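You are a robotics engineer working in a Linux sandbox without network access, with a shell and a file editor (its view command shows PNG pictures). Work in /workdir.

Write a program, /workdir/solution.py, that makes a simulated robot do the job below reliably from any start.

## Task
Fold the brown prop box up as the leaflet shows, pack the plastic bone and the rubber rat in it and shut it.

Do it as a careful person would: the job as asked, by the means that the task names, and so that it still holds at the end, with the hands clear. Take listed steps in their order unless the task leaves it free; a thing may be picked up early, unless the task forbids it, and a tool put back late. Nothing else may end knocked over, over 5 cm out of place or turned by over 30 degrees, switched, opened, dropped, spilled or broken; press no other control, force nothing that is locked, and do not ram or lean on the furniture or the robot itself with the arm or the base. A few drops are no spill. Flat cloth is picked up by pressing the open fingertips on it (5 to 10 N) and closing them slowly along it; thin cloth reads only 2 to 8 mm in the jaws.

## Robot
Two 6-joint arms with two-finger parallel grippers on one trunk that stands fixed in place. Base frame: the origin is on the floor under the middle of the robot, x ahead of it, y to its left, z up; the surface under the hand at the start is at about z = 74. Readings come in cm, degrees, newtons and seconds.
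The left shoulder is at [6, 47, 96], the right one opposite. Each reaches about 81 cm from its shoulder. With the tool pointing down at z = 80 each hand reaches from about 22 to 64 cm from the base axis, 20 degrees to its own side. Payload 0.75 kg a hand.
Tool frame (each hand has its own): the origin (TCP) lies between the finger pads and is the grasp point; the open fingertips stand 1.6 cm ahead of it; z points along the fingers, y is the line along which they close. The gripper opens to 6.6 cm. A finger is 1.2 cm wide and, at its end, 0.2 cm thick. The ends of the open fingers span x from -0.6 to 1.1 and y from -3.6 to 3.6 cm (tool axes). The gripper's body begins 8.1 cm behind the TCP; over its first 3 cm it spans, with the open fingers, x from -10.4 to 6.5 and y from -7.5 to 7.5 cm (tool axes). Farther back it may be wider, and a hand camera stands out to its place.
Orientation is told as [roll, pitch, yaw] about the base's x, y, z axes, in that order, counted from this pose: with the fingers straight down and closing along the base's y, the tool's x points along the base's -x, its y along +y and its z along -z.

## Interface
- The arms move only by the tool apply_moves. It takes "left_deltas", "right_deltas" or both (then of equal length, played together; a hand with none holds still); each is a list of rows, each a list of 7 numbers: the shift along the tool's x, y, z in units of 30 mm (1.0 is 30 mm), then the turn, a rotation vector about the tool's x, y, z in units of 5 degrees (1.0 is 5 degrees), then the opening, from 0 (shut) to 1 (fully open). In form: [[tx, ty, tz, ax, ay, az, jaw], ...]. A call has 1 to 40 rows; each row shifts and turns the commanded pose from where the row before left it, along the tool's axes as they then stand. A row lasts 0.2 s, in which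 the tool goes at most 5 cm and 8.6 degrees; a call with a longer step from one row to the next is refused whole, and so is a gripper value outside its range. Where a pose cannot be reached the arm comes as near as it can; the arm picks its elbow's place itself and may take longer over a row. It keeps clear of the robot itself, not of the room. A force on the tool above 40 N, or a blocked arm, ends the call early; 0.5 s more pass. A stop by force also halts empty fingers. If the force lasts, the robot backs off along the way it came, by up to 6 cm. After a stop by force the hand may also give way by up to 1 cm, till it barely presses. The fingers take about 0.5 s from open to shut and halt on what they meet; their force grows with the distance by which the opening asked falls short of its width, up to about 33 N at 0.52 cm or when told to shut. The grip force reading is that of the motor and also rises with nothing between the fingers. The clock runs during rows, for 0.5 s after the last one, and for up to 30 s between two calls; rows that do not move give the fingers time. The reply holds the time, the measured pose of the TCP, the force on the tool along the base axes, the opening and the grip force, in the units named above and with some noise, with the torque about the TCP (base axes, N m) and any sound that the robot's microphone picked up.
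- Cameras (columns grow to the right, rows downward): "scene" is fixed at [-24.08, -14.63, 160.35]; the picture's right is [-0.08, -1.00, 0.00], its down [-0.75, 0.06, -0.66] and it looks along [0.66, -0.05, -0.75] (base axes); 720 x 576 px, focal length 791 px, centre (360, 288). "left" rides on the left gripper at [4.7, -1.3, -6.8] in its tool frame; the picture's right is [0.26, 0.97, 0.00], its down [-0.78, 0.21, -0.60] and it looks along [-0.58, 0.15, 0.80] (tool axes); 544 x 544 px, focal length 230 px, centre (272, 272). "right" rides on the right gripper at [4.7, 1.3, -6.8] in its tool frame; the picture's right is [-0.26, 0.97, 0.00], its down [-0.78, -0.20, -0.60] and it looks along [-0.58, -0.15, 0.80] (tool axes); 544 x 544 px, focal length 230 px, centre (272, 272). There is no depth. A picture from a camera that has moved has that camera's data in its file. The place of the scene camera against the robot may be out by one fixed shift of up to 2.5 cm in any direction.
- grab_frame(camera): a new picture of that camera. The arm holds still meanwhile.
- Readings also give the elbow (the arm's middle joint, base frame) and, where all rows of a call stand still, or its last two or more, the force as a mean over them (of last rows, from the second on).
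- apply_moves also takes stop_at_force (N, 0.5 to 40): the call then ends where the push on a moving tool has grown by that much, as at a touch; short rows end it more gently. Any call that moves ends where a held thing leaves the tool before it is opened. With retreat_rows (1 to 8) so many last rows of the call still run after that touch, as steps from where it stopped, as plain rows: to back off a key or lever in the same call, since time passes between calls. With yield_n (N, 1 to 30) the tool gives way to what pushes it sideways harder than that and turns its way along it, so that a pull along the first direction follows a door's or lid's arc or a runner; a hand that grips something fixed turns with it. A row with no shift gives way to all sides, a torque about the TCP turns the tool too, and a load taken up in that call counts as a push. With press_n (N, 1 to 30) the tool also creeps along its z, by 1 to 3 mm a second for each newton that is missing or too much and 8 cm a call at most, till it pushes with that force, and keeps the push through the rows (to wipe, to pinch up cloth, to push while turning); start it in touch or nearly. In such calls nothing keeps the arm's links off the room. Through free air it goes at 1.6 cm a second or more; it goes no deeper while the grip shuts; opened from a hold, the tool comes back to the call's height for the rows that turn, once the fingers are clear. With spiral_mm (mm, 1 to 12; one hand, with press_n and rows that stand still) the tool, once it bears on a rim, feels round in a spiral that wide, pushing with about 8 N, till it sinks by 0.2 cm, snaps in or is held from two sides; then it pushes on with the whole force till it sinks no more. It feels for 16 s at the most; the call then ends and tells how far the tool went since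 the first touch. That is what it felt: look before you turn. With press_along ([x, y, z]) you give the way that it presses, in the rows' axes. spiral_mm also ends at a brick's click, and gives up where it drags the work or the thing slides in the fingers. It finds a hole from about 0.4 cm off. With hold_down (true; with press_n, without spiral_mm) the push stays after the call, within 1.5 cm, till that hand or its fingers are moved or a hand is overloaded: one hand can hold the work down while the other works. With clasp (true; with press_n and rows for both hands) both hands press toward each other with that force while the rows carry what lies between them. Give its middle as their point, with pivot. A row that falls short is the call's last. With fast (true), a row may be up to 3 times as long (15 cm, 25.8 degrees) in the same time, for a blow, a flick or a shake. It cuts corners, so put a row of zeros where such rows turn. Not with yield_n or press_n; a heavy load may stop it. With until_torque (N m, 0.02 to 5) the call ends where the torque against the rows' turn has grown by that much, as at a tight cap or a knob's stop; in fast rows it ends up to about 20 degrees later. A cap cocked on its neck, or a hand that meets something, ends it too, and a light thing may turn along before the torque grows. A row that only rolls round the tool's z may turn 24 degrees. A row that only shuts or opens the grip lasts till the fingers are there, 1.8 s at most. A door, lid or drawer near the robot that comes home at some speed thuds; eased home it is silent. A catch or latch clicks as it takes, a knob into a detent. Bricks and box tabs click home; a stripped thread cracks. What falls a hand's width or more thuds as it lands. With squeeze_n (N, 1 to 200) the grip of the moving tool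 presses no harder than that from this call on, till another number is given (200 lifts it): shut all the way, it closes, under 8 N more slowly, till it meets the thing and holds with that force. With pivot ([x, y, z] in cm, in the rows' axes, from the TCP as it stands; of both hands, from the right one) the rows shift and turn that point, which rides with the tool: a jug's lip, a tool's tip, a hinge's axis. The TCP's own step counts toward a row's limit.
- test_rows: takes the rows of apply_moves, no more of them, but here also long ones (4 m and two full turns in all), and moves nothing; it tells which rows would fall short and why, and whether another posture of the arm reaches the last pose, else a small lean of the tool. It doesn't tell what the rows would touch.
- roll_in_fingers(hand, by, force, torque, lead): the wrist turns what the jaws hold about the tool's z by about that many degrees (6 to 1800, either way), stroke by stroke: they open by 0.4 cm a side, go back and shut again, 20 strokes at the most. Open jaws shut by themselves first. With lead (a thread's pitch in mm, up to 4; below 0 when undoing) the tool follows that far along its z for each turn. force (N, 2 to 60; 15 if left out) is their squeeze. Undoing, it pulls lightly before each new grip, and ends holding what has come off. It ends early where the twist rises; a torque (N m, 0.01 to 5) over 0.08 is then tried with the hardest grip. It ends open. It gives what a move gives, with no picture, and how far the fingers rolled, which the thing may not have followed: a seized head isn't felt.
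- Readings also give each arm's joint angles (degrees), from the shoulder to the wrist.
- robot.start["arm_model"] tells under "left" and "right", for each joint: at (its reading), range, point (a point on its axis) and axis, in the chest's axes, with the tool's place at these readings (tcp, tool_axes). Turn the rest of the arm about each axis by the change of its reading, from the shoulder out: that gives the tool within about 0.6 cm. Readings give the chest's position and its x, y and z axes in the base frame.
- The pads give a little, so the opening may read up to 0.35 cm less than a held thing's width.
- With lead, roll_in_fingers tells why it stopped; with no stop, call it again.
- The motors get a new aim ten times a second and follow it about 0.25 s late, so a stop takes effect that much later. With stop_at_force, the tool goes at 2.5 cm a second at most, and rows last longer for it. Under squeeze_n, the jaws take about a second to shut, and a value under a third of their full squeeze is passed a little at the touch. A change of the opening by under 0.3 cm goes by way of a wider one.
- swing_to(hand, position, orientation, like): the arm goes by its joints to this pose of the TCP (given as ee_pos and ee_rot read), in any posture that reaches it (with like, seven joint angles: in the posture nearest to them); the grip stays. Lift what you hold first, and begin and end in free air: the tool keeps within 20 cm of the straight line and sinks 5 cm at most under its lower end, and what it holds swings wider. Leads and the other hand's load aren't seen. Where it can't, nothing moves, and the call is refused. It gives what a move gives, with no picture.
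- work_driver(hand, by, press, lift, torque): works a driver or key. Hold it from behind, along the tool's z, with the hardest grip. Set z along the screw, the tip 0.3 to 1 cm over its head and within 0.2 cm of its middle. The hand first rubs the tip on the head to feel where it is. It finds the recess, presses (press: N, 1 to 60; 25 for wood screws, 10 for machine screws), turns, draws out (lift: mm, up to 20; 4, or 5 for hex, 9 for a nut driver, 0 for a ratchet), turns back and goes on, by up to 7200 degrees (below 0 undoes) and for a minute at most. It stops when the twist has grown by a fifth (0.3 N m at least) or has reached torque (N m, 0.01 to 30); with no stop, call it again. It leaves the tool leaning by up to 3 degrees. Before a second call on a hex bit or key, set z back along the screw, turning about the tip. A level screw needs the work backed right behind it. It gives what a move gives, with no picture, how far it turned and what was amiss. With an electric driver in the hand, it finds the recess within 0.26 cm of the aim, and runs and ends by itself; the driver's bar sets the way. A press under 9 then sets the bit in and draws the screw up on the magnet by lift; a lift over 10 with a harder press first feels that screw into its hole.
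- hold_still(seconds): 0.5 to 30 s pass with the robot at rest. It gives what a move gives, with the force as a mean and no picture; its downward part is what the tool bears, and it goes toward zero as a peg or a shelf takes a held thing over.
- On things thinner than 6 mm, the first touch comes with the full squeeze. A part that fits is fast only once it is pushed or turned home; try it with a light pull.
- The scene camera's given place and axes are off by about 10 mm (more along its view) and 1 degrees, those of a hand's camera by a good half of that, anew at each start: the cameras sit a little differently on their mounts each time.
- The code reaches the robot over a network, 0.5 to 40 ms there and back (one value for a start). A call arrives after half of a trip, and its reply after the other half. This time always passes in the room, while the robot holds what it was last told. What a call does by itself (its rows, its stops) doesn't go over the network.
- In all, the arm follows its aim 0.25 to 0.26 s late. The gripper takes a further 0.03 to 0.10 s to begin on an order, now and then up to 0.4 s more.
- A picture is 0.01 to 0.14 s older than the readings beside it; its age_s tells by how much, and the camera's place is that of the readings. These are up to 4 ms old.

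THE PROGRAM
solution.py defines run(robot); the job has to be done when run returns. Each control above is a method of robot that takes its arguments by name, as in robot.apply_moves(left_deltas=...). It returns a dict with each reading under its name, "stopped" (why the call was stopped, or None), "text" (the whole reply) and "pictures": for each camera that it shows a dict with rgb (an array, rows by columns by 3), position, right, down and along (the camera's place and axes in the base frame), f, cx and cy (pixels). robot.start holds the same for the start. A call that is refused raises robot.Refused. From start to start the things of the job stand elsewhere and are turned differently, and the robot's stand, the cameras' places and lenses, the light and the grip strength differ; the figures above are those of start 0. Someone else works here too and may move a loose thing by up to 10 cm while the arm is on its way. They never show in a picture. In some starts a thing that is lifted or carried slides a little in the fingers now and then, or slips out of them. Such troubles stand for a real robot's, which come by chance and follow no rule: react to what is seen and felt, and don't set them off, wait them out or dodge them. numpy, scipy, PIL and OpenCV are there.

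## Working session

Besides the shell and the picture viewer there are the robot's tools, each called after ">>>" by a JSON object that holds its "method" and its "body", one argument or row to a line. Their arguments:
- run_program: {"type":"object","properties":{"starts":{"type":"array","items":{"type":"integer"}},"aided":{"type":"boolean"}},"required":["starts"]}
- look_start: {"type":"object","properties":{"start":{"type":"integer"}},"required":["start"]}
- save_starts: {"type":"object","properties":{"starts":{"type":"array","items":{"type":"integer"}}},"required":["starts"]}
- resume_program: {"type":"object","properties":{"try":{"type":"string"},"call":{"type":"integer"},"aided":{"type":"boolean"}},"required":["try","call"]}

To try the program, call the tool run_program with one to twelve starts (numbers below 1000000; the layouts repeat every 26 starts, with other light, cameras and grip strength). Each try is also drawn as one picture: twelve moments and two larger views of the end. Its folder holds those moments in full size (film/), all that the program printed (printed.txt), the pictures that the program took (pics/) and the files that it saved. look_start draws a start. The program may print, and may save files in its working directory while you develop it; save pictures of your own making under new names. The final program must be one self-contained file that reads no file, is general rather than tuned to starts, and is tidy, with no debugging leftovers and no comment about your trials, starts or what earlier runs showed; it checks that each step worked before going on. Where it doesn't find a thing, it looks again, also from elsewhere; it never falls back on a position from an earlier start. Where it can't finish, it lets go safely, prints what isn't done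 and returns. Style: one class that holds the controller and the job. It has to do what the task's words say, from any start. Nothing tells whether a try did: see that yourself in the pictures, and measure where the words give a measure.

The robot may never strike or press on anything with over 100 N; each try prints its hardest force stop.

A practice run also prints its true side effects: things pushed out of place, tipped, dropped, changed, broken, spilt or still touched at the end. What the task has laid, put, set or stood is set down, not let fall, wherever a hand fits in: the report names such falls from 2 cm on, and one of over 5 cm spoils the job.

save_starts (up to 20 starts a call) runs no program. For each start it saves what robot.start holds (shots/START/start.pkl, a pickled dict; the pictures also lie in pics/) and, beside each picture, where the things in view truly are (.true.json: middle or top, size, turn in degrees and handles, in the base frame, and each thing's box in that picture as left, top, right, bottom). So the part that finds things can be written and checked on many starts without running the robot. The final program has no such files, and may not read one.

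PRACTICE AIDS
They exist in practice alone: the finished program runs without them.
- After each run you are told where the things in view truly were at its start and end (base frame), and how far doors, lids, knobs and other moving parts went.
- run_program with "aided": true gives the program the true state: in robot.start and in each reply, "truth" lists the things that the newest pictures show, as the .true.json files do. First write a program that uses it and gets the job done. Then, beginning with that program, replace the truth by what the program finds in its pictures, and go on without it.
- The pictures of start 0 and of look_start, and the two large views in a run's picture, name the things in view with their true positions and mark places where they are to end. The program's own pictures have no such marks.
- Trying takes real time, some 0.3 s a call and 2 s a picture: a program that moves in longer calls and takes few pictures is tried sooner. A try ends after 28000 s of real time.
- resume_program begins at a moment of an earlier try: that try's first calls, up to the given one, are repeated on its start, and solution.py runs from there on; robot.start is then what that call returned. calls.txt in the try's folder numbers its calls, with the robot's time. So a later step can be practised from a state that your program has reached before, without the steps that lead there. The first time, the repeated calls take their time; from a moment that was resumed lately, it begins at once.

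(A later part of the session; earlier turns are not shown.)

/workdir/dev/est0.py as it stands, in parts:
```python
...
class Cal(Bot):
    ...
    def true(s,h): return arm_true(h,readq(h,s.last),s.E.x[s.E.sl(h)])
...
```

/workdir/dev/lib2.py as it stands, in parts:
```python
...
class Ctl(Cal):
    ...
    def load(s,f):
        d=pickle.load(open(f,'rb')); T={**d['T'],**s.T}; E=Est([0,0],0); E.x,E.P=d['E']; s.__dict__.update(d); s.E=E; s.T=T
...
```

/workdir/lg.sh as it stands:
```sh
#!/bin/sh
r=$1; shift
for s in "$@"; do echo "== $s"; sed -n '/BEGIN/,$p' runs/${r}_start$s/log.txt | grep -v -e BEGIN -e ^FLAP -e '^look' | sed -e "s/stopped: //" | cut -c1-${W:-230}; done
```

```bash
cd /workdir && cat dev/ops3.py dev/e15.py dev/e16.py; cat dev/est0.py dev/fit0.py; cat fake.py
```

```text
def cs_(a): a=np.radians(a); return A(np.cos(a),np.sin(a))
def M(b,h,w,**k): return b.mv(**{h:w},**{'tag':'-',**k})
def st(b,h): k,b.low=b.low,1; return f"F{V(b.E.box()[1].T@b.last[h+'_force'],0)}g{b.last[h+'_grip_force']:.0f}"+(f'k{k:.1f}' if k<1 else '')
def rest(b,t): b.last=b.r.hold_still(seconds=t); b.note(b.last); b.calls+=1
def gap(f,ui,phi,al,L=None):
    """opening at which the outer finger touches the panel"""
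    c=cs_(phi); up=cs_(phi+90); P=np.linspace(0,L or f.L,50)[:,None]*cs_(al)+.15*cs_(al-90)-[ui,.1]
    ok=P@up>min(0,(P@up).max()-.01); return (P[ok]@(c-.06*up)).max()
def over(f,ui,z=9,W=6.59):
    f.b.sync(); f.b.swing(**{f.h:f.way(ui,z,0,W)},tag='-'); f.b.pic(f.h); f.b.sync()
def seat(f,ui,al,W,F):
    M(f.b,f.h,[f.way(ui,f.L*cs_(al)[1]+1.5,1,W),f.way(ui,1.2,1,W)]); M(f.b,f.h,[f.way(ui,.2,1,W,F=3,n=3),f.way(ui,.2,0 if al>12 else -2.3,W,F=F,n=4)])
def lift(f,name,ui=-.8,sq=10,F=20,top=42,turn=3.5,goal=27,to=130,hold=0,tries=5):
    """friction strokes, then the jaws close on the panel"""
    b,h=f.b,f.h; out=f'lift {name}'
    for k in range(tries):
        b.sync(); al=b.ang(name); p0=0 if al>12 else -2.3; w0=f.width(ui,p0,al); W=min(6.59,w0+.9); c=w0-1.6
        seat(f,ui,al,W,F)
        M(b,h,[f.way(ui,.2,p0,w0,w0,F,n=3),f.way(ui,.2,p0,w0,c,F,n=1),f.way(ui,.2,p0,w0,c,F,n=5)],squeeze_n=sq,step=9); w1=b.wd(h)
        M(b,h,[f.way(ui,.2,p0+3,w0,c,F,n=3),f.way(ui,.2,top,w0-.3,c,F*.8)],turn=turn); a=b.ang(name); w=b.wd(h)
        out+=f' [{al:.0f} w{w1-w0:.1f},{w-w0:.1f} {a:.0f} d{b.shift()@f.u:.1f}{st(b,h)}]'
        if al>goal and a>top+22: break
        M(b,h,[f.way(ui,.2,top,w,F=F*.8,n=1),f.way(ui,.2,top,W,F=F*.8,n=4),f.way(ui,.2,top/2,W,F=F/2),f.way(ui,1.2,top/2,W,n=3),f.way(ui,4,0,W)],learn=0)
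    else: b.say(out); return False
    As=np.linspace(a,to,10); P=lambda a,phi=top,k=1,F=F*.8:f.way(ui,.2,phi,max(.3,gap(f,ui,phi,a)),max(0,gap(f,ui,phi,a)-.3*k),F)
    M(b,h,[P(x) for x in As],squeeze_n=30,learn=0); out+=f' shut {b.ang(name):.0f} d{b.shift()@f.u:.1f}{st(b,h)}'
    if hold: rest(b,hold)
    r=.6*(b.ang(name)-14); W=gap(f,ui,0,r)+1.2
    M(b,h,[P(x,np.interp(x,[r,95,to],[0,5,top]),0) for x in np.linspace(to,r,12)]+[f.way(ui,.2,0,W,F=F/2,n=3)],learn=0); M(b,h,[f.way(ui,1,0,W,n=3),f.way(ui,7,0,W)])
    b.say(f'#{b.calls}',out,'->',b.angles()); return True
def fold(f,name,ui,table,F=18,sq=30,hold=0,marks=2):
    """table: (panel angle, roll, force)"""
    b,h=f.b,f.h; b.sync(); a0=b.ang(name); W=min(6.59,gap(f,ui,0,a0)+1)
    seat(f,ui,a0,W,F)
    T=np.array([(a0,0,F)]+[t for t in table if t[0]>a0+4]); out=f'fold {name} {ui:.1f} {a0}:'
    def P(a,k=1):
        phi=np.interp(a,T[:,0],T[:,1]); w=min(6.59,gap(f,ui,phi,a)); return f.way(ui,.2,phi,w,max(0,w-.2*k),np.interp(a,T[:,0],T[:,2])*(1 if k else .8))
    As=np.linspace(a0,T[-1,0],int((T[-1,0]-a0)/5)+2)
    for part in np.array_split(As,marks):
        r=M(b,h,[P(a) for a in part],squeeze_n=sq,learn=0); out+=f" {part[-1]:.0f}:{b.ang(name):.0f}{st(b,h)}d{b.shift()@f.u:.1f}z{b.where(h,f.way(0,0,0,0).pt)[2]-P(part[-1]).p[2]:.1f}"
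        if r['stopped']: break
    if hold: rest(b,hold)
    M(b,h,[P(a,0) for a in As[::-2] if .6*(b.ang(name)-14)-3<a<=part[-1]]+[f.way(ui,.2,0,W,F=F/2,n=3)],learn=0); M(b,h,[f.way(ui,1,0,W,n=3),f.way(ui,7,0,W)])
    b.say(f'#{b.calls}',out,'->',b.angles())
SWEEP=np.array([(-50,34,10,0,6.55),(-15,45,9.5,-1.5,6.5),(15,53,8,-4,6.5),(45,67,7,-8,6.45),(75,85,8,-15,5.5),(105,104,9,-25,4.2),(125,112,10,-27,3),(140,123,12,-27,2.05),(150,128,13,-27,1.5)])
def ear_ways(sx,sy,flip):
    S=A(sx,sy,1); p=S*[8.15-2.2,8.33-4.33,0]
    def way(a,z=.2,F=0,n=None):
        az,roll,ln,w=[np.interp(a,SWEEP[:,0],SWEEP[:,i]) for i in range(1,5)]
        c,l,up=(RZ(az)@RY(-roll)@RX(ln)).T*S
        return Way(p+UP*(z+.6*abs(l[2]))+c*w/2,aim(-up,c*flip),F=(0,0,-F),jaw=w/6.59,pt=A(.25,0,1.65),n=n)
    return way
def sweep(b,h,sx,sy,name,F=14,end=140,hold=0):
    b.sync(); As=np.r_[-50,np.arange(-15,end,7.5),end]
    sc,w=max([(score(b,h,[w(-50,8)]+[w(a) for a in As[::3]]),w) for fl in(1,-1) for w in [ear_ways(sx,sy,fl)]],key=lambda x:x[0])
    b.swing(**{h:w(-50,9)},tag='-'); b.pic(h); b.sync(); out=f'sweep {name} {sc:.0f}'
    M(b,h,[w(-50,6),w(-50,1.2)]); M(b,h,[w(-50,F=3,n=3),w(-50,F=F,n=3)])
    for part in np.array_split(As,3):
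        M(b,h,[w(a,F=F) for a in part],squeeze_n=25,learn=0); out+=f" {part[-1]:.0f}:{b.ang(name):.0f}{st(b,h)}{b.angles().split(' B')[1]}"
    if hold: rest(b,hold)
    M(b,h,[w(a,F=F*.7) for a in As[::-2] if a>60],learn=0); M(b,h,[w(60,1,n=4),w(60,8)])
    b.say(f'#{b.calls}',out,'->',b.ang(name),b.angles())
def shove(b,h,p,d,F=7):
    """drag the blank by a fingertip at p (box frame) by d (base frame)"""
    b.sync(); o,Fb=b.E.box(); p=A(*p,0); d=Fb.T@A(*d,0); c=[]
    for az in range(0,360,30):
        for tilt in(8,20,32):
            v=Fb.T@unit([*(o+Fb@p-shoulder(h))[:2],0]); R=aim(v*np.sin(np.radians(tilt))-UP*np.cos(np.radians(tilt)),A(*cs_(az),0))
            W=lambda q,z,F=0,n=None,R=R:Way(q+UP*z,R,F=(0,0,-F),jaw=0,pt=A(.25+.8*np.sign(R[2,0]*-1)*(abs(R[2,0])>.05),0,1.68),n=n)
            c.append((min(15,score(b,h,[W(p,8),W(p,0),W(p+d,0),W(p+d,8)]))-tilt*.1-abs(R[2,0])*5,W))
    sc,W=max(c,key=lambda x:x[0]); b.swing(**{h:W(p,8)},tag='-'); M(b,h,W(p,1.2)); M(b,h,[W(p,.2,3,3),W(p,.2,F,2),W(p+d,.2,F)],step=1.2); M(b,h,[W(p+d,1,n=3),W(p+d,8)])
    b.say(f'#{b.calls} shove {V(p)} {V(d)} {sc:.0f}',b.angles()); b.sync()
def place(b,x,y,p=(0,0)): shove(b,'right',p,A(x,y)-b.T['brown prop box']['centre'][:2])
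def wall(b,sx,nm,v):
    h='right'; lam=10; nm+=' side'; F=[20,16,23,13][v]
    f=best_flap(b,h,(sx*8.15,0),(sx,0),(0,1),4.9,(0,),(lam,)); over(f,-1)
    if not lift(f,nm,sq=[10,9,11,8][v],F=F,hold=5,ui=[-.8,-1.2,-1.2,-.8][v]): return False
    T=[(85,5,14),(100,25,14),(120,36,16),(140,36,18),(153,32,20)]
    for k in range(2):
        if b.ang(nm)<86: fold(f,nm,max(-4.8,4.9*cs_(b.ang(nm))[0]-5.9),T,F=14,hold=8,marks=3)
    return b.ang(nm)>80
def run(robot):
    b=begin_right(robot); v=variant()%4
    try:
        place(b,42,-21)
        ok=[wall(b,1,'left',v),wall(b,-1,'right',v)]; b.pic('scene'); b.store()
        for sx,nm,o in ((1,'left',ok[0]),(-1,'right',ok[1])):
            if o:
                for sy,n in((-1,'back'),(1,'front')): sweep(b,'right',sx,sy,f'{nm} {n} ear',hold=4,F=[14,10,14,7][v])
    except RuntimeError as e: b.say(e)
    b.travel('right',PARK['right'],rot([0,0,0])); b.pic('scene'); b.store(); b.save()
def run(robot):
    b=Ctl(robot); b.start_est()
    b.swing(left=ik('left',A(30,34,102),rot([0,0,0])),right=ik('right',A(28,-42,102),rot([0,0,0])))
    Rl=RZ(-75)@RY(-25)@rot([0,0,0]); b.swing(left=ik('left',A(33,5,91),Rl),jaw=1)
    for yaw,j in((10,1),(100,1),(100,0),(10,0)):
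        b.swing(right=ik('right',A(38,-14,84),rot([0,0,yaw])),jaw=j); b.last=robot.hold_still(seconds=1); b.pic('left'); b.pic('scene')
    b.save()
CAMP={'left':A(4.7,-1.3,-6.8),'right':A(4.7,1.3,-6.8)}
TIP=A(.25,0,1.6)
NA=30
ARM_SD=A(*[1,1,1,1.5,2.5,1.5],*[.5]*3,*[.6]*3,*[.08,.15,1,1],*[.3]*8,*[.15]*6)
def arm_true(h,q,x,want_j=False):
    p,R,ax,pt=fk(h,q); n=np.cross; up=unit(pt[2]-pt[1])
    ms=[(0.8,pt[1]+up*21,1),(0.32,(pt[2]+pt[3])/2,2),(0.41,pt[3]-ax[3]*4,3),(0.72,p-R[:,2]*11.5,5)]
    tau=A(*[sum(m*.0981*ax[j]@n(c-pt[j],[0,0,-1]) for m,c,k in ms if k>=j) for j in range(1,5)])-[8,3.4,0,0]
    p,R,ax,pt=fk(h,q+x[:6])
    scr=lambda ax,pt:np.vstack([n(ax,p-pt).T*np.pi/180,np.array(ax).T])
    Jq=scr(ax,pt)
    Ja=scr(np.array([[1,0,0],[0,1,0],n(ax[0],ax[1]),up,n(up,ax[1]),n(ax[2],ax[3]),n(ax[3],ax[4]),n(ax[4],ax[5])]),pt[[0,0,1,2,2,2,3,3]])
    Jt=np.vstack([np.array([[1,0,0],[0,1,0],[0,0,1],up,ax[3],ax[1]]).T,np.zeros((3,6))])
    J=np.hstack([Jq,np.zeros((6,6)),Jq[:,1:5]*tau,Ja,Jt]); d=J[:,12:]@x[12:]
    return (p+d[:3],RV(d[3:])@R,J) if want_j else (p+d[:3],RV(d[3:])@R)
class Est:
    def __init__(s,o,yaw):
        s.x=np.zeros(2*NA+3); s.x[-3:]=[o[0],o[1],yaw]; s.P=np.diag(np.r_[ARM_SD,ARM_SD,.05,.05,.1]**2)
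    def sl(s,h): return slice(0,NA) if h=='left' else slice(NA,2*NA)
    def box(s): return A(*s.x[-3:-1],74),RZ(s.x[-1])
    def camera(s,h,pic,read):
        x=s.x[s.sl(h)]; q=readq(h,read); p0,Rr=fk(h,q)[:2]; p,R,J=arm_true(h,q,x,True)
        Rc=np.array([pic['right'],pic['down'],pic['along']]).T
        c=p+R@(Rr.T@(pic['position']-p0)+x[6:9]); Rc=R@RV(x[9:12])@Rr.T@Rc
        u,_,vt=np.linalg.svd(Rc); Rc=u@vt
        J[:3]+=np.cross(J[3:].T,c-p).T*np.pi/180; J[:3,6:9]=R; J[3:,9:12]=R
        o,F=s.box(); G=np.zeros((6,len(s.x))); G[:,s.sl(h)]=J
        G[0,-3]=G[1,-2]=G[5,-1]=-1; G[:3,-1]=-np.cross([0,0,1],c-o)*np.pi/180
        return Rc.T@F,F.T@(c-o),np.kron(np.eye(2),F.T)@G
    def update(s,h,pic,read):
        R,c,G=s.camera(h,pic,read); N=np.diag([.03**2]*3+[.07**2]*3)
        R1,c1,Hh,n,med=fit(pic,R,c)
        y=np.r_[c1-c,VR(R1.T@R)]
        if not n>80: return None
        Pi=np.diag([1/1.2**2]*3+[1/16]*3); C=np.linalg.inv(Hh+1e-3*np.eye(6)); y=C@(Hh+Pi)@y
        K=s.P@G.T@np.linalg.inv(G@s.P@G.T+C+N); s.x=s.x+K@y; s.P=s.P-K@G@s.P
        return n,y
def aim(z,y):
    z=unit(z); y=unit(y-z*(z@y)); return np.array([np.cross(y,z),y,z]).T
def lean(az,tilt): return A(np.sin(np.radians(tilt))*np.cos(np.radians(az)),np.sin(np.radians(tilt))*np.sin(np.radians(az)),-np.cos(np.radians(tilt)))
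class Cal(Bot):
    def start_est(s):
        o,F=s.frame(); s.E=Est(o,s.T['brown prop box']['yaw']+180)
    def motor(s,h,p,R):
        x=s.E.x[s.E.sl(h)]; pm,Rm=p,R
        for i in range(3):
            q=ik(h,pm,Rm,s.q[h])
            if q is None: s.say('no ik',h,p); break
            pt,Rt=arm_true(h,q,x); pm=pm+p-pt; Rm=R@Rt.T@Rm
        return pm,Rm
    def true(s,h): return arm_true(h,readq(h,s.last),s.E.x[s.E.sl(h)])
    def W(s,h,pb,Rb,pt=TIP):
        o,F=s.E.box(); R=F@Rb; return s.motor(h,o+F@A(*pb)-R@pt,R)
    def where(s,h,pt=TIP):
        o,F=s.E.box(); p,R=s.true(h); return F.T@(p+R@pt-o)
    def look(s,h):
        u=s.E.update(h,s.pic(h),s.last); s.say('look',h,u)
    def calibrate(s,h,n=7):
        o,F=s.E.box(); rng=np.random.default_rng(3); k=0
        while k<n:
            R=RV(rng.uniform(0,35)*unit([*rng.normal(size=2),0]))@rot([0,0,SG[h]*45+(k/(n-1)-.5)*200])
            look=R@A(-.35,0,.93)
            if look[2]>-.8: continue
            hgt=rng.uniform(8,14); tgt=o+F@A(rng.uniform(-8,4),rng.uniform(-10,12),0)
            p=tgt-look/abs(look[2])*hgt*.7; p[2]=74+hgt; q=ik(h,p,R)
            if margin(q)<8 or q[4]<25 or abs(q[3])>70 or q[2]<25 or p[0]<25: continue
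            s.travel(h,p,R,jaw=1); s.look(h); k+=1
    def angles(s): return ' '.join(f"{''.join(w[0] for w in n.split())}={t['now']:.0f}" for n,t in s.T.items() if 'now' in t and abs(t['now'])>.5)+' box '+str(s.T['brown prop box']['centre'])+' '+str(s.T['brown prop box']['yaw'])+' t'+str(s.T['brown prop box']['tilt'])
    def store(s): pickle.dump(dict(x=s.E.x,P=s.E.P,cmd=s.cmd,q=s.q,jaw=s.jaw,T=s.T,calls=s.calls),open(f'state{s.calls}.pkl','wb'))
    def load(s,f):
        d=pickle.load(open(f,'rb')); s.E=Est([0,0],0); s.E.x,s.E.P,s.cmd,s.q,s.jaw,s.calls=d['x'],d['P'],d['cmd'],d['q'],d['jaw'],d['calls']; s.T={**d['T'],**s.T}
    def to(s,h,pb,Rb,pt=TIP,fix=0,**kw):
        r=s.path(h,[s.W(h,pb,Rb,pt)],quiet=True,**kw)
        for i in range(fix):
            e=s.E.box()[1]@(A(*pb)-s.where(h,pt))
            if abs(e).max()<.07: break
            r=s.go(h,s.cmd[h][0]+e,quiet=True)
        s.say(f'#{s.calls}',h[0],'aim',A(*pb),'at',s.where(h,pt),'F',r[h+'_force'],s.angles())
        return r
def variant():
    d=os.path.dirname(os.getcwd()); n=os.path.basename(os.getcwd())
    return int(n.split('start')[1].split('_')[0])//26
from model import *
from scipy.ndimage import map_coordinates
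def flat_samples(step=.5):
    sil=[];cre=[]
    polys={n:np.array(v[3]) for n,v in PANELS.items()}
    for n,P in polys.items():
        for i in range(len(P)):
            a,b=P[i],P[(i+1)%len(P)]; L=np.linalg.norm(b-a); d=(b-a)/L; nr=A(d[1],-d[0])
            if L<.8: continue
            k=max(1,int(L/step))
            for s in (np.arange(k)+.5)/k:
                if min(s,1-s)*L<.25: continue
                p=a+s*(b-a)
                ins=lambda q:any(cv2.pointPolygonTest(Q.astype(np.float32),tuple(map(float,q)),False)>0 for Q in polys.values())
                if not any(ins(p+nr*e) for e in (.1,.4,.8)): sil.append([*p,*nr])
                elif ins(p+nr*.05) and n not in('wall top','inner wall') and (nr[0]+nr[1])>0 and abs(p[1]-13.56)>.1: cre.append([*p,*nr])
    return np.array(sil),np.array(cre)
SIL,CRE=flat_samples()
def feats(rgb):
    I=rgb.astype(np.float32)+4
    lum=I.mean(2); ref=np.percentile(lum,85)
    ch=np.log(cv2.GaussianBlur(I[...,0],(0,0),.8)/cv2.GaussianBlur(I[...,1],(0,0),.8))
    dark=cv2.morphologyEx((lum<.36*ref).astype(np.uint8),cv2.MORPH_OPEN,np.ones((7,7),np.uint8))
    dark=cv2.dilate(dark,np.ones((7,7),np.uint8))
    return ch,np.log(lum),dark
def proj(P,R,c,f,cx,cy):
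    Q=(P-c)@R.T; return Q[:,:2]/np.maximum(Q[:,2:],.5)*f+[cx-.5,cy-.5],Q
def fit(pic,R,c,sig=(1.2,4.),verbose=False):
    """R,c: camera in the box frame"""
    ch,lum,dark=feats(pic['rgb']); f,cx,cy=pic['f'],pic['cx'],pic['cy']; H,W=ch.shape
    R0,c0=R.copy(),c.copy()
    for it,(rng,sg) in enumerate([(40,14),(40,10),(30,7),(20,5),(14,3),(10,2),(8,1.3),(6,1),(6,1)]):
        rows=[]
        for kind,S in (('s',SIL),('c',CRE)):
            if kind=='c' and it<3: continue
            N=np.c_[S[:,2:],0*S[:,0]]
            P=np.c_[S[:,:2],0*S[:,0]+.3]
            if kind=='s': P[:,2]=np.where(((c-P)*N).sum(1)>0,0,.3)
            uv,Q=proj(P,R,c,f,cx,cy); T=np.cross(N,[0,0,1])
            t=proj(P+T*.05,R,c,f,cx,cy)[0]-uv; t/=np.linalg.norm(t,axis=1,keepdims=True)+1e-9
            n=np.c_[t[:,1],-t[:,0]]; dn=((proj(P+N*.05,R,c,f,cx,cy)[0]-uv)*n).sum(1)/.05; n*=np.sign(dn)[:,None]; sc=abs(dn)
            ok=(Q[:,2]>2)&(uv[:,0]>3)&(uv[:,0]<W-4)&(uv[:,1]>3)&(uv[:,1]<H-4)
            uv,Q,n,t,sc=uv[ok],Q[ok],n[ok],t[ok],sc[ok]
            d=np.arange(-rng,rng+.1,.5)
            def prof(im,off):
                G=uv[:,None,None]+n[:,None,None]*(d[None,:,None,None]+np.reshape(off,(-1,1,1,1)))+t[:,None,None]*np.array([-2,0,2.])[None,None,:,None]
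                return cv2.remap(im,G[...,0].reshape(len(uv),-1).astype(np.float32),G[...,1].reshape(len(uv),-1).astype(np.float32),cv2.INTER_LINEAR,borderMode=cv2.BORDER_REPLICATE).reshape(G.shape[:3]).mean(2)
            if len(uv)==0: continue
            bad=prof(dark.astype(np.float32),0)>.1
            if kind=='s':
                s=(prof(ch,-1)+prof(ch,-2)-prof(ch,1)-prof(ch,2))/2/.04
                if rng<10: s=(prof(ch,-1)-prof(ch,1))/.03
            else:
                w=np.maximum(sc*.35,1.5); lb=cv2.GaussianBlur(lum,(0,0),1.2)
                s=((prof(lb,w)+prof(lb,-w))/2-prof(lb,0)-.5*abs(prof(lb,w)-prof(lb,-w)))/.025
            s=np.where(bad,0,s).clip(0,None)
            pk=(s>=np.roll(s,1,1))&(s>np.roll(s,-1,1))&(s>1)
            sc_=np.where(pk,np.minimum(s,3)*np.exp(-d**2/2/(sg*2)**2),0)
            j=sc_.argmax(1); good=(sc_.max(1)>.1)&(j>0)&(j<len(d)-1); j=j.clip(1,len(d)-2); i=np.arange(len(j))
            a,b_,c_=s[i,j-1],s[i,j],s[i,j+1]; r=d[j]+.25*(a-c_)/np.minimum(a-2*b_+c_,-1e-6)
            gq=np.c_[n*f/Q[:,2:],-(n*Q[:,:2]).sum(1)*f/Q[:,2]**2]@R   # d pixel / d point
            Pw=Q@R
            J=np.c_[-gq,-np.cross(Pw,gq)*np.pi/180]
            s0=sg*(1 if kind=='s' else np.maximum(1,sc*.12))
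            w=1/(1+(r/s0)**2)**(1 if it<3 else 2)/s0**2*.3
            rows.append((J[good],r[good],w[good]))
        J,r,w=[np.concatenate(x) for x in zip(*rows)]
        x0=np.r_[c-c0,VR(R.T@R0)]; Pi=np.diag([1/sig[0]**2]*3+[1/sig[1]**2]*3)
        Hh=J.T@(J*w[:,None]); dx=np.linalg.solve(Hh+Pi,J.T@(w*r)-Pi@x0)
        c=c+dx[:3]; R=(RV(dx[3:])@R.T).T
    return R,c,Hh,(abs(r)<1.5).sum(),np.median(abs(r))
import sys,pickle,os,json,numpy as np
src=open('/workdir/solution.py').read(); S=int(sys.argv[1])
os.makedirs(f'/tmp/fk_start{S}',exist_ok=True); os.chdir(f'/tmp/fk_start{S}')
g={}; exec(compile(src,'solution.py','exec'),g)
class R:
    class Refused(Exception): pass
    def __init__(s):
        s.start=pickle.load(open(f'/workdir/shots/{S%26}/start.pkl','rb')); s.st=dict(s.start)
        tr=json.load(open(f'/workdir/shots/{S%26}/pics/000_scene.true.json')); s.start['truth']=tr if isinstance(tr,list) else tr['things']
        s.P={h:(np.array(s.start[h+'_ee_pos']),g['rot'](s.start[h+'_ee_rot'])) for h in('left','right')}; s.q={h:g['readq'](h,s.start) for h in s.P}
        s.st.update(stopped=None,text='clock: 0'); s.n=0
    def apply_moves(s,**k):
        s.st=dict(s.st); s.n+=1
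        for h in s.P:
            for r in k.get(h+'_deltas',[]):
                r=np.array(r); assert np.linalg.norm(r[:3])*3<=5 and np.linalg.norm(r[3:6])*5<=8.6 and 0<=r[6]<=1,r
                p,Rr=s.P[h]; s.P[h]=(p+Rr@r[:3]*3,Rr@g['RV'](r[3:6]*5)); s.q[h]=g['ik'](h,*s.P[h],s.q[h]); s.st[h+'_grip_width']=r[6]*6.59
                if g['margin'](s.q[h])<0: print('OUT',h,s.n,s.P[h][0],s.q[h])
            s.st[h+'_ee_pos']=list(s.P[h][0]); s.st[h+'_ee_rot']=list(g['rpy'](s.P[h][1])); q=s.q[h]*[g['SG'][h],1,1,g['SG'][h],1,g['SG'][h]]; s.st[h+'_joint angles']=[q[0],q[1],0,*q[2:]]
        s.st['clock']+=.5+.2*max(len(k.get(h+'_deltas',[])) for h in s.P)
        return s.st
    def hold_still(s,seconds): return s.st
    def grab_frame(s,camera): return s.start
g['Est'].update=lambda *a:None
if len(sys.argv)>3: exec(sys.argv[3],g)
g['run'](R()); print(''.join(open('log.txt').readlines()[-int(sys.argv[2]):]))
```

View /workdir/start0/pics/000_scene.png

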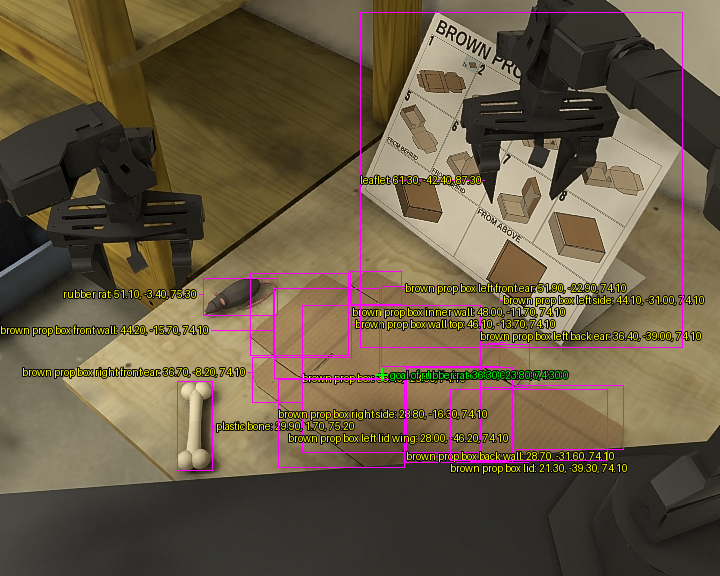

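```bash
cd /workdir && ls runs/020_start15 runs/020_start15/* v | head -120; W=330 ./lg.sh 020 15 | grep -v OUT | tail -50
```

```text
runs/020_start15/calls.txt
runs/020_start15/film.png
runs/020_start15/log.pkl
runs/020_start15/log.txt
runs/020_start15/printed.txt
runs/020_start15/rec.pkl
runs/020_start15/solution.py
runs/020_start15/state107.pkl
runs/020_start15/state149.pkl
runs/020_start15/state15.pkl

runs/020_start15:
calls.txt
film
film.png
log.pkl
log.txt
pics
printed.txt
rec.pkl
solution.py
state107.pkl
state149.pkl
state15.pkl

runs/020_start15/film:
00_0s.png
01_24s.png
02_39s.png
03_78s.png
04_108s.png
05_146s.png
06_179s.png
07_235s.png
08_282s.png
09_337s.png
10_396s.png
11_449s.png

runs/020_start15/pics:
000_left.json
000_left.png
000_right.json
000_right.png
000_scene.json
000_scene.png
004_right.json
004_right.png
006_right.json
006_right.png
008_right.json
008_right.png
011_right.json
011_right.png
014_right.json
014_right.png
016_right.json
016_right.png
019_scene.json
019_scene.png
027_right.json
027_right.png
088_right.json
088_right.png
137_scene.json
137_scene.png
139_right.json
139_right.png
150_right.json
150_right.png
161_right.json
161_right.png
173_right.json
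173_right.png
184_scene.json
184_scene.png

v:
a.png
blank.npy
blank.png
leaf.png
m0.png
m1.png
m2.png
maps.png
s0.png
== 15
#19 shove (0.0,0.0,0.0) (1.5,-0.2,0.0) 14  B(1.4,0.0)-1
  !46 r (7.7,-0.1,0.5) e(0.1,-0.1,0.0) F(-2,-5,3) w0.4 stopped in row 11 (right): the held thing left the tool
#49 lift left side [0 w-1.6,-1.8 0 d-1.3F(6,4,18)g0k0.3] [0 w-0.2,-1.8 9 d-0.4F(0,-3,19)g0k0.3] [9 w-0.2,-1.1 52 d-0.7F(4,1,20)g9k0.4] [22 w-1.1,-1.2 66 d-0.7F(6,5,19)g9k0.7] [31 w-1.3,-1.4 79 d-0.5F(5,3,20)g7k0.8] shut 125 d-0.4F(-2,-5,3)g3 -> ls=72 B(-0.9,0.2)-1
#57 fold left side -4.4 71.8: 96:98F(9,11,2)g0d0.1z-0.1 124:126F(7,3,20)g0d0.0z0.0 153:140F(0,-8,11)g6d-0.4z0.4 -> ls=84 B(-0.6,0.0)1
#65 fold left side -4.8 83.6: 103:105F(9,11,4)g0d0.0z-0.1 128:124F(4,-4,23)g0d0.0z0.1 153:142F(0,-5,14)g6d-0.3z0.4 -> lfe=-3 lbe=-3 B(-0.5,-0.2)0
  !87 r (-9.2,0.3,2.2) e(-1.6,0.3,1.7) F(1,0,5) w2.9 stopped in row 6 (right): F at 41 N 
#90 lift right side [0 w0.9,-0.3 0 d0.0F(5,3,5)g0] [0 w-0.4,-0.9 47 d-0.0F(-12,-11,23)g8] [19 w-0.1,-0.9 67 d0.1F(-12,-14,23)g8] [32 w-0.2,-1.2 80 d0.2F(-14,-13,22)g8] shut 80 d-0.2F(1,0,5)g12 -> rs=70 B(0.3,0.3)-1
#98 fold right side -4.2 69.7: 94:95F(-10,-14,20)g0d0.2z-0.1 124:120F(-12,-12,28)g0d0.2z0.0 153:141F(4,6,14)g8k0.9d-0.3z0.2 -> rs=85 rfe=-4 rbe=-4 B(0.5,0.2)0
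#106 fold right side -4.8 84.9: 104:105F(-13,-13,18)g0d0.2z-0.1 129:124F(-13,-10,24)g0k1.0d0.1z-0.0 153:143F(5,6,12)g6k0.9d-0.5z0.2 -> rfe=-6 rbe=-7 B(0.6,0.2)0
#117 sweep left back ear 22 30:4F(10,5,6)g0(0.0,0.0)0 90:11F(-6,-12,23)g14(2.5,3.5)-26 t1 140:10F(-8,-10,22)g20(8.2,5.6)-61 t1 -> 1.5 bw=0 ls=85 lbe=2 l=-0 B(8.7,4.3)-67
  !124 r (5.2,4.9,1.2) e(-0.2,0.1,0.5) F(8,-14,5) w2.4 stopped in row 11 (right): the held thing left the tool
#127 sweep left front ear 15 30:3F(8,-16,7)g0k0.3(0.0,-0.1)0 90:8F(-10,21,-4)g0k0.3(2.3,-4.0)31 140:4F(8,-14,5)g1(11.3,-4.0)85 -> 1.4 ls=85 B(11.8,-3.5)91
#137 sweep right back ear 28 30:5F(-15,-4,20)g0k0.3(0.0,0.0)0 90:9F(-12,-3,21)g13(-2.1,2.9)25 t1 140:10F(7,-2,9)g21(-8.3,4.4)66 t1 -> 1.4 rs=86 rbe=1 bw=0 l=-0 B(-8.7,4.3)66
#147 sweep right front ear 14 30:1F(-11,12,26)g0(0.1,-0.1)0 90:9F(-8,8,21)g8(-1.9,-3.3)-26 t1 140:9F(-4,9,28)g21(-6.7,-5.5)-57 t1 -> 1.5 rs=86 rfe=2 fw=0 B(-7.4,-5.2)-63
#148  r (-17.1,4.4,25.9) e(-0.1,0.2,-0.2) F(1,0,-8) w6.0 |  B(-7.4,-5.2)-63 
```

View /workdir/v/leaf.png

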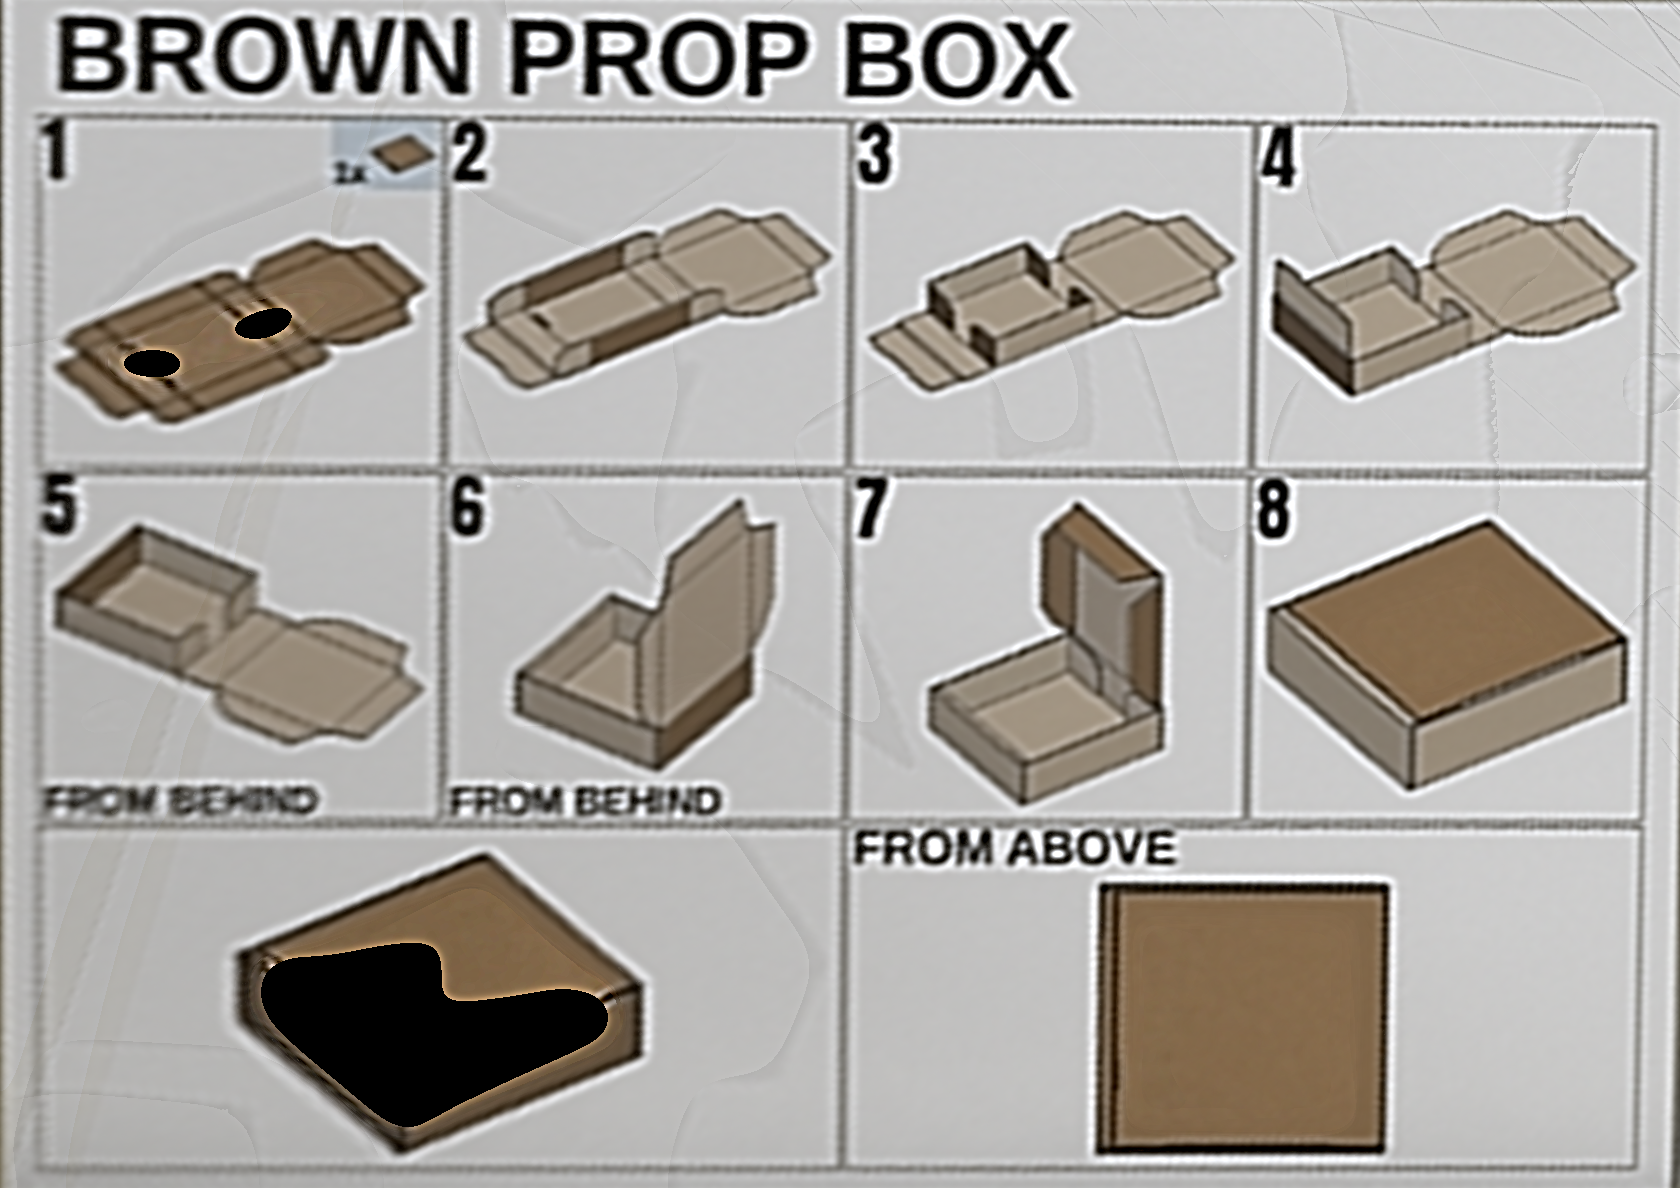

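View /workdir/runs/020_start15/film.png

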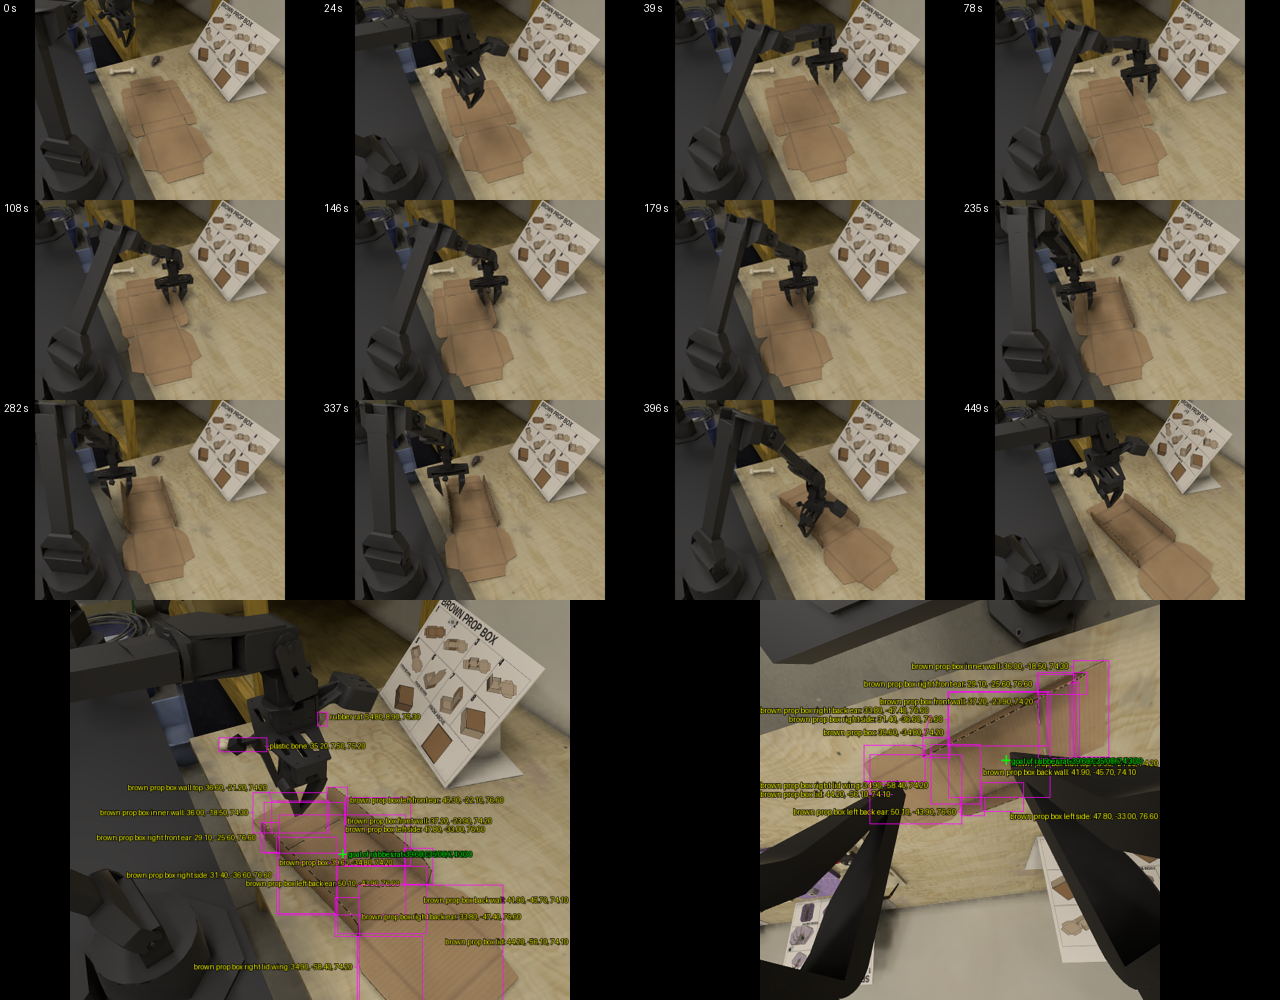

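View /workdir/runs/020_start15/pics/139_right.png

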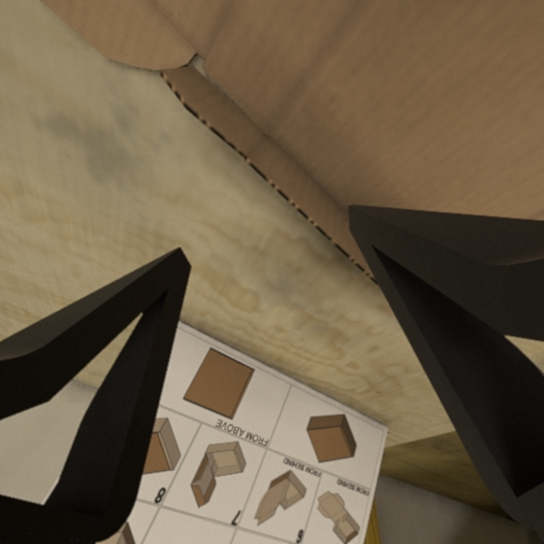

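```bash
cd /workdir && python3 -c "
import json
t=json.load(open('shots/15/pics/000_scene.true.json'))
t=t if isinstance(t,list) else t['things']
for x in t[:6]+t[-4:]: print(json.dumps(x)[:420])
"; sed -n '132,141p' runs/020_start15/calls.txt | cut -c1-150; cat t14.py | head -60
```

```text
{"name": "brown prop box", "centre": [40.5, -20.6, 74.1], "size": [16.3, 17.3, 0.3], "yaw": 171.0, "tilt": 0, "foot_top_z": [74.0, 74.3], "box": [282, 255, 425, 360]}
{"name": "plastic bone", "centre": [35.2, 7.5, 75.2], "size": [12.4, 4.0, 2.4], "yaw": -18.0, "tilt": 0, "foot_top_z": [74.0, 76.4], "box": [214, 193, 288, 218]}
{"name": "brown prop box inside", "top": [40.4, -20.7, 74.3], "size": [13.6, 13.6], "yaw": 171.0}
{"name": "rubber rat", "centre": [54.8, 8.9, 75.3], "size": [11.1, 4.6, 2.7], "yaw": -136.0, "tilt": 0, "foot_top_z": [73.9, 76.6], "box": [335, 160, 370, 192]}
{"name": "brown prop box right side", "centre": [30.0, -18.8, 74.1], "moves": "turns", "axis": [0.16, 0.99, 0.0], "pivot": [32.4, -19.2, 74.1], "now": 0.0, "shut_open": [90.0, 0.0], "box": [251, 277, 308, 367]}
{"name": "brown prop box right front ear", "centre": [31.8, -7.7, 74.1], "handles": [[32.6, -5.6, 74.1]], "moves": "turns", "axis": [0.99, -0.16, 0.0], "pivot": [31.3, -10.6, 74.1], "now": -0.0, "shut_open": [90.0, 0.0], "box": [248, 253, 281, 283]}
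{"name": "brown prop box left front ear", "centre": [52.8, -11.2, 74.1], "handles": [[52.2, -8.8, 74.1]], "moves": "turns", "axis": [0.99, -0.16, 0.0], "pivot": [52.4, -14.1, 74.1], "now": -0.0, "shut_open": [90.0, 0.0], "box": [376, 229, 414, 256]}
{"name": "brown prop box left back ear", "centre": [49.1, -33.2, 74.1], "handles": [[47.8, -35.1, 74.1]], "moves": "turns", "axis": [-0.99, 0.16, 0.0], "pivot": [49.6, -30.5, 74.1], "now": 0.0, "shut_open": [90.0, 0.0], "box": [426, 324, 465, 361]}
{"name": "brown prop box right lid wing", "centre": [27.4, -40.8, 74.1], "handles": [[25.8, -41.6, 74.1]], "moves": "turns", "axis": [0.16, 0.99, 0.0], "pivot": [29.3, -40.8, 74.1], "now": 0.0, "shut_open": [90.0, 0.0], "box": [299, 390, 355, 494]}
{"name": "brown prop box lid", "centre": [36.9, -42.0, 74.1], "moves": "turns", "axis": [-0.99, 0.16, 0.0], "pivot": [38.3, -33.9, 74.1], "now": 0.0, "shut_open": [90.0, 0.0], "box": [321, 359, 487, 499]}
132 401.3 s apply_moves
133 404.1 s apply_moves
134 407.3 s apply_moves
135 411.8 s hold_still
136 415.6 s apply_moves
137 418.1 s apply_moves
138 420.9 s apply_moves
139 420.9 s grab_frame
140 422.9 s apply_moves
141 424.8 s apply_moves
import numpy as np
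from scipy.optimize import least_squares
from scipy.spatial.transform import Rotation as Rot
np.set_printoptions(precision=2,suppress=True,linewidth=170)
TOP=4.95
def fingers(P,az,roll,lean,w):
    R=Rot.from_euler('ZYX',[az,-roll,lean],degrees=True).as_matrix(); c,l,up=R.T   # c closing, l left, up
    base=np.r_[P,.3]+up*0; base=base+[0,0,.6*abs(l[2])]
    out=[]
    for sg,t in((-1,base),(1,base+c*w)):
        pts=[]
        for sl in(-1,1):
            for y0,ys in((0,.07),(.25,.42)):
                p=t+l*sl*.6+c*sg*y0; d=up+l*sl*.39+c*sg*ys; pts+=[p,p+d*(TOP-p[2])/d[2]]
        out.append(np.array(pts))
    return out
def pol(p): r=np.hypot(p[:,0],p[:,1]); return (np.degrees(np.arctan2(-p[:,0],p[:,1]))+120)%360-120,r
def meas(P,x):
    a,b=fingers(P,*x); tb,rb=pol(b); tb=tb+np.degrees(.15/rb); k=tb.argmax(); ang=tb[k]
    ta,ra=pol(a); ce=(np.sin(np.radians(np.clip(ta-ang,-90,90)))*ra).min()-.15; cw=-a[:,0].max()-.15
    return ang,rb[k],ce,cw,b[:,2].min(),rb.min(),b[k,2]
As=[-35,-15,15,45,75,105,125,140]; RM=[1.2,1.6,2.1,2.6,3,3.3,3.3,3.3]
def res(v):
    P=v[:2]; X=v[2:].reshape(-1,4); r=[]
    for a,x,rm in zip(As,X,RM):
        ang,lev,ce,cw,zb,rmin,zc=meas(P,x)
        r+=[(ang-a)/2,max(0,rm-lev)*6,max(0,lev-4.6)*6,max(0,(.3 if a>120 else .6)-ce)*10,max(0,(.3 if a>100 else .7)-cw)*10,max(0,.8-zb)*10,max(0,.9-rmin)*10,max(0,x[3]-6.5)*30,max(0,1-x[3])*5,x[1]/40,x[2]/40]
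    D=np.diff(X,axis=0)/[30,10,10,3]; return np.r_[r,D.ravel()*.5,np.diff(D,axis=0).ravel()*1]
best=None
for s in range(12):
    g=np.random.default_rng(s); X=np.c_[np.linspace(40,125,8),np.full(8,g.uniform(5,25)),np.linspace(0,-25,8),np.linspace(6.5,2.5,8)]+g.normal(size=(8,4))*[3,3,3,.2]
    o=least_squares(res,np.r_[-2.5+g.normal()*.4,-4+g.normal()*.4,X.ravel()],max_nfev=150,diff_step=1e-3)
    if best is None or o.cost<best.cost: best=o
print(best.cost,best.x[:2])
for a,x in zip(As,best.x[2:].reshape(-1,4)): print(a,x,np.array(meas(best.x[:2],x)))
```

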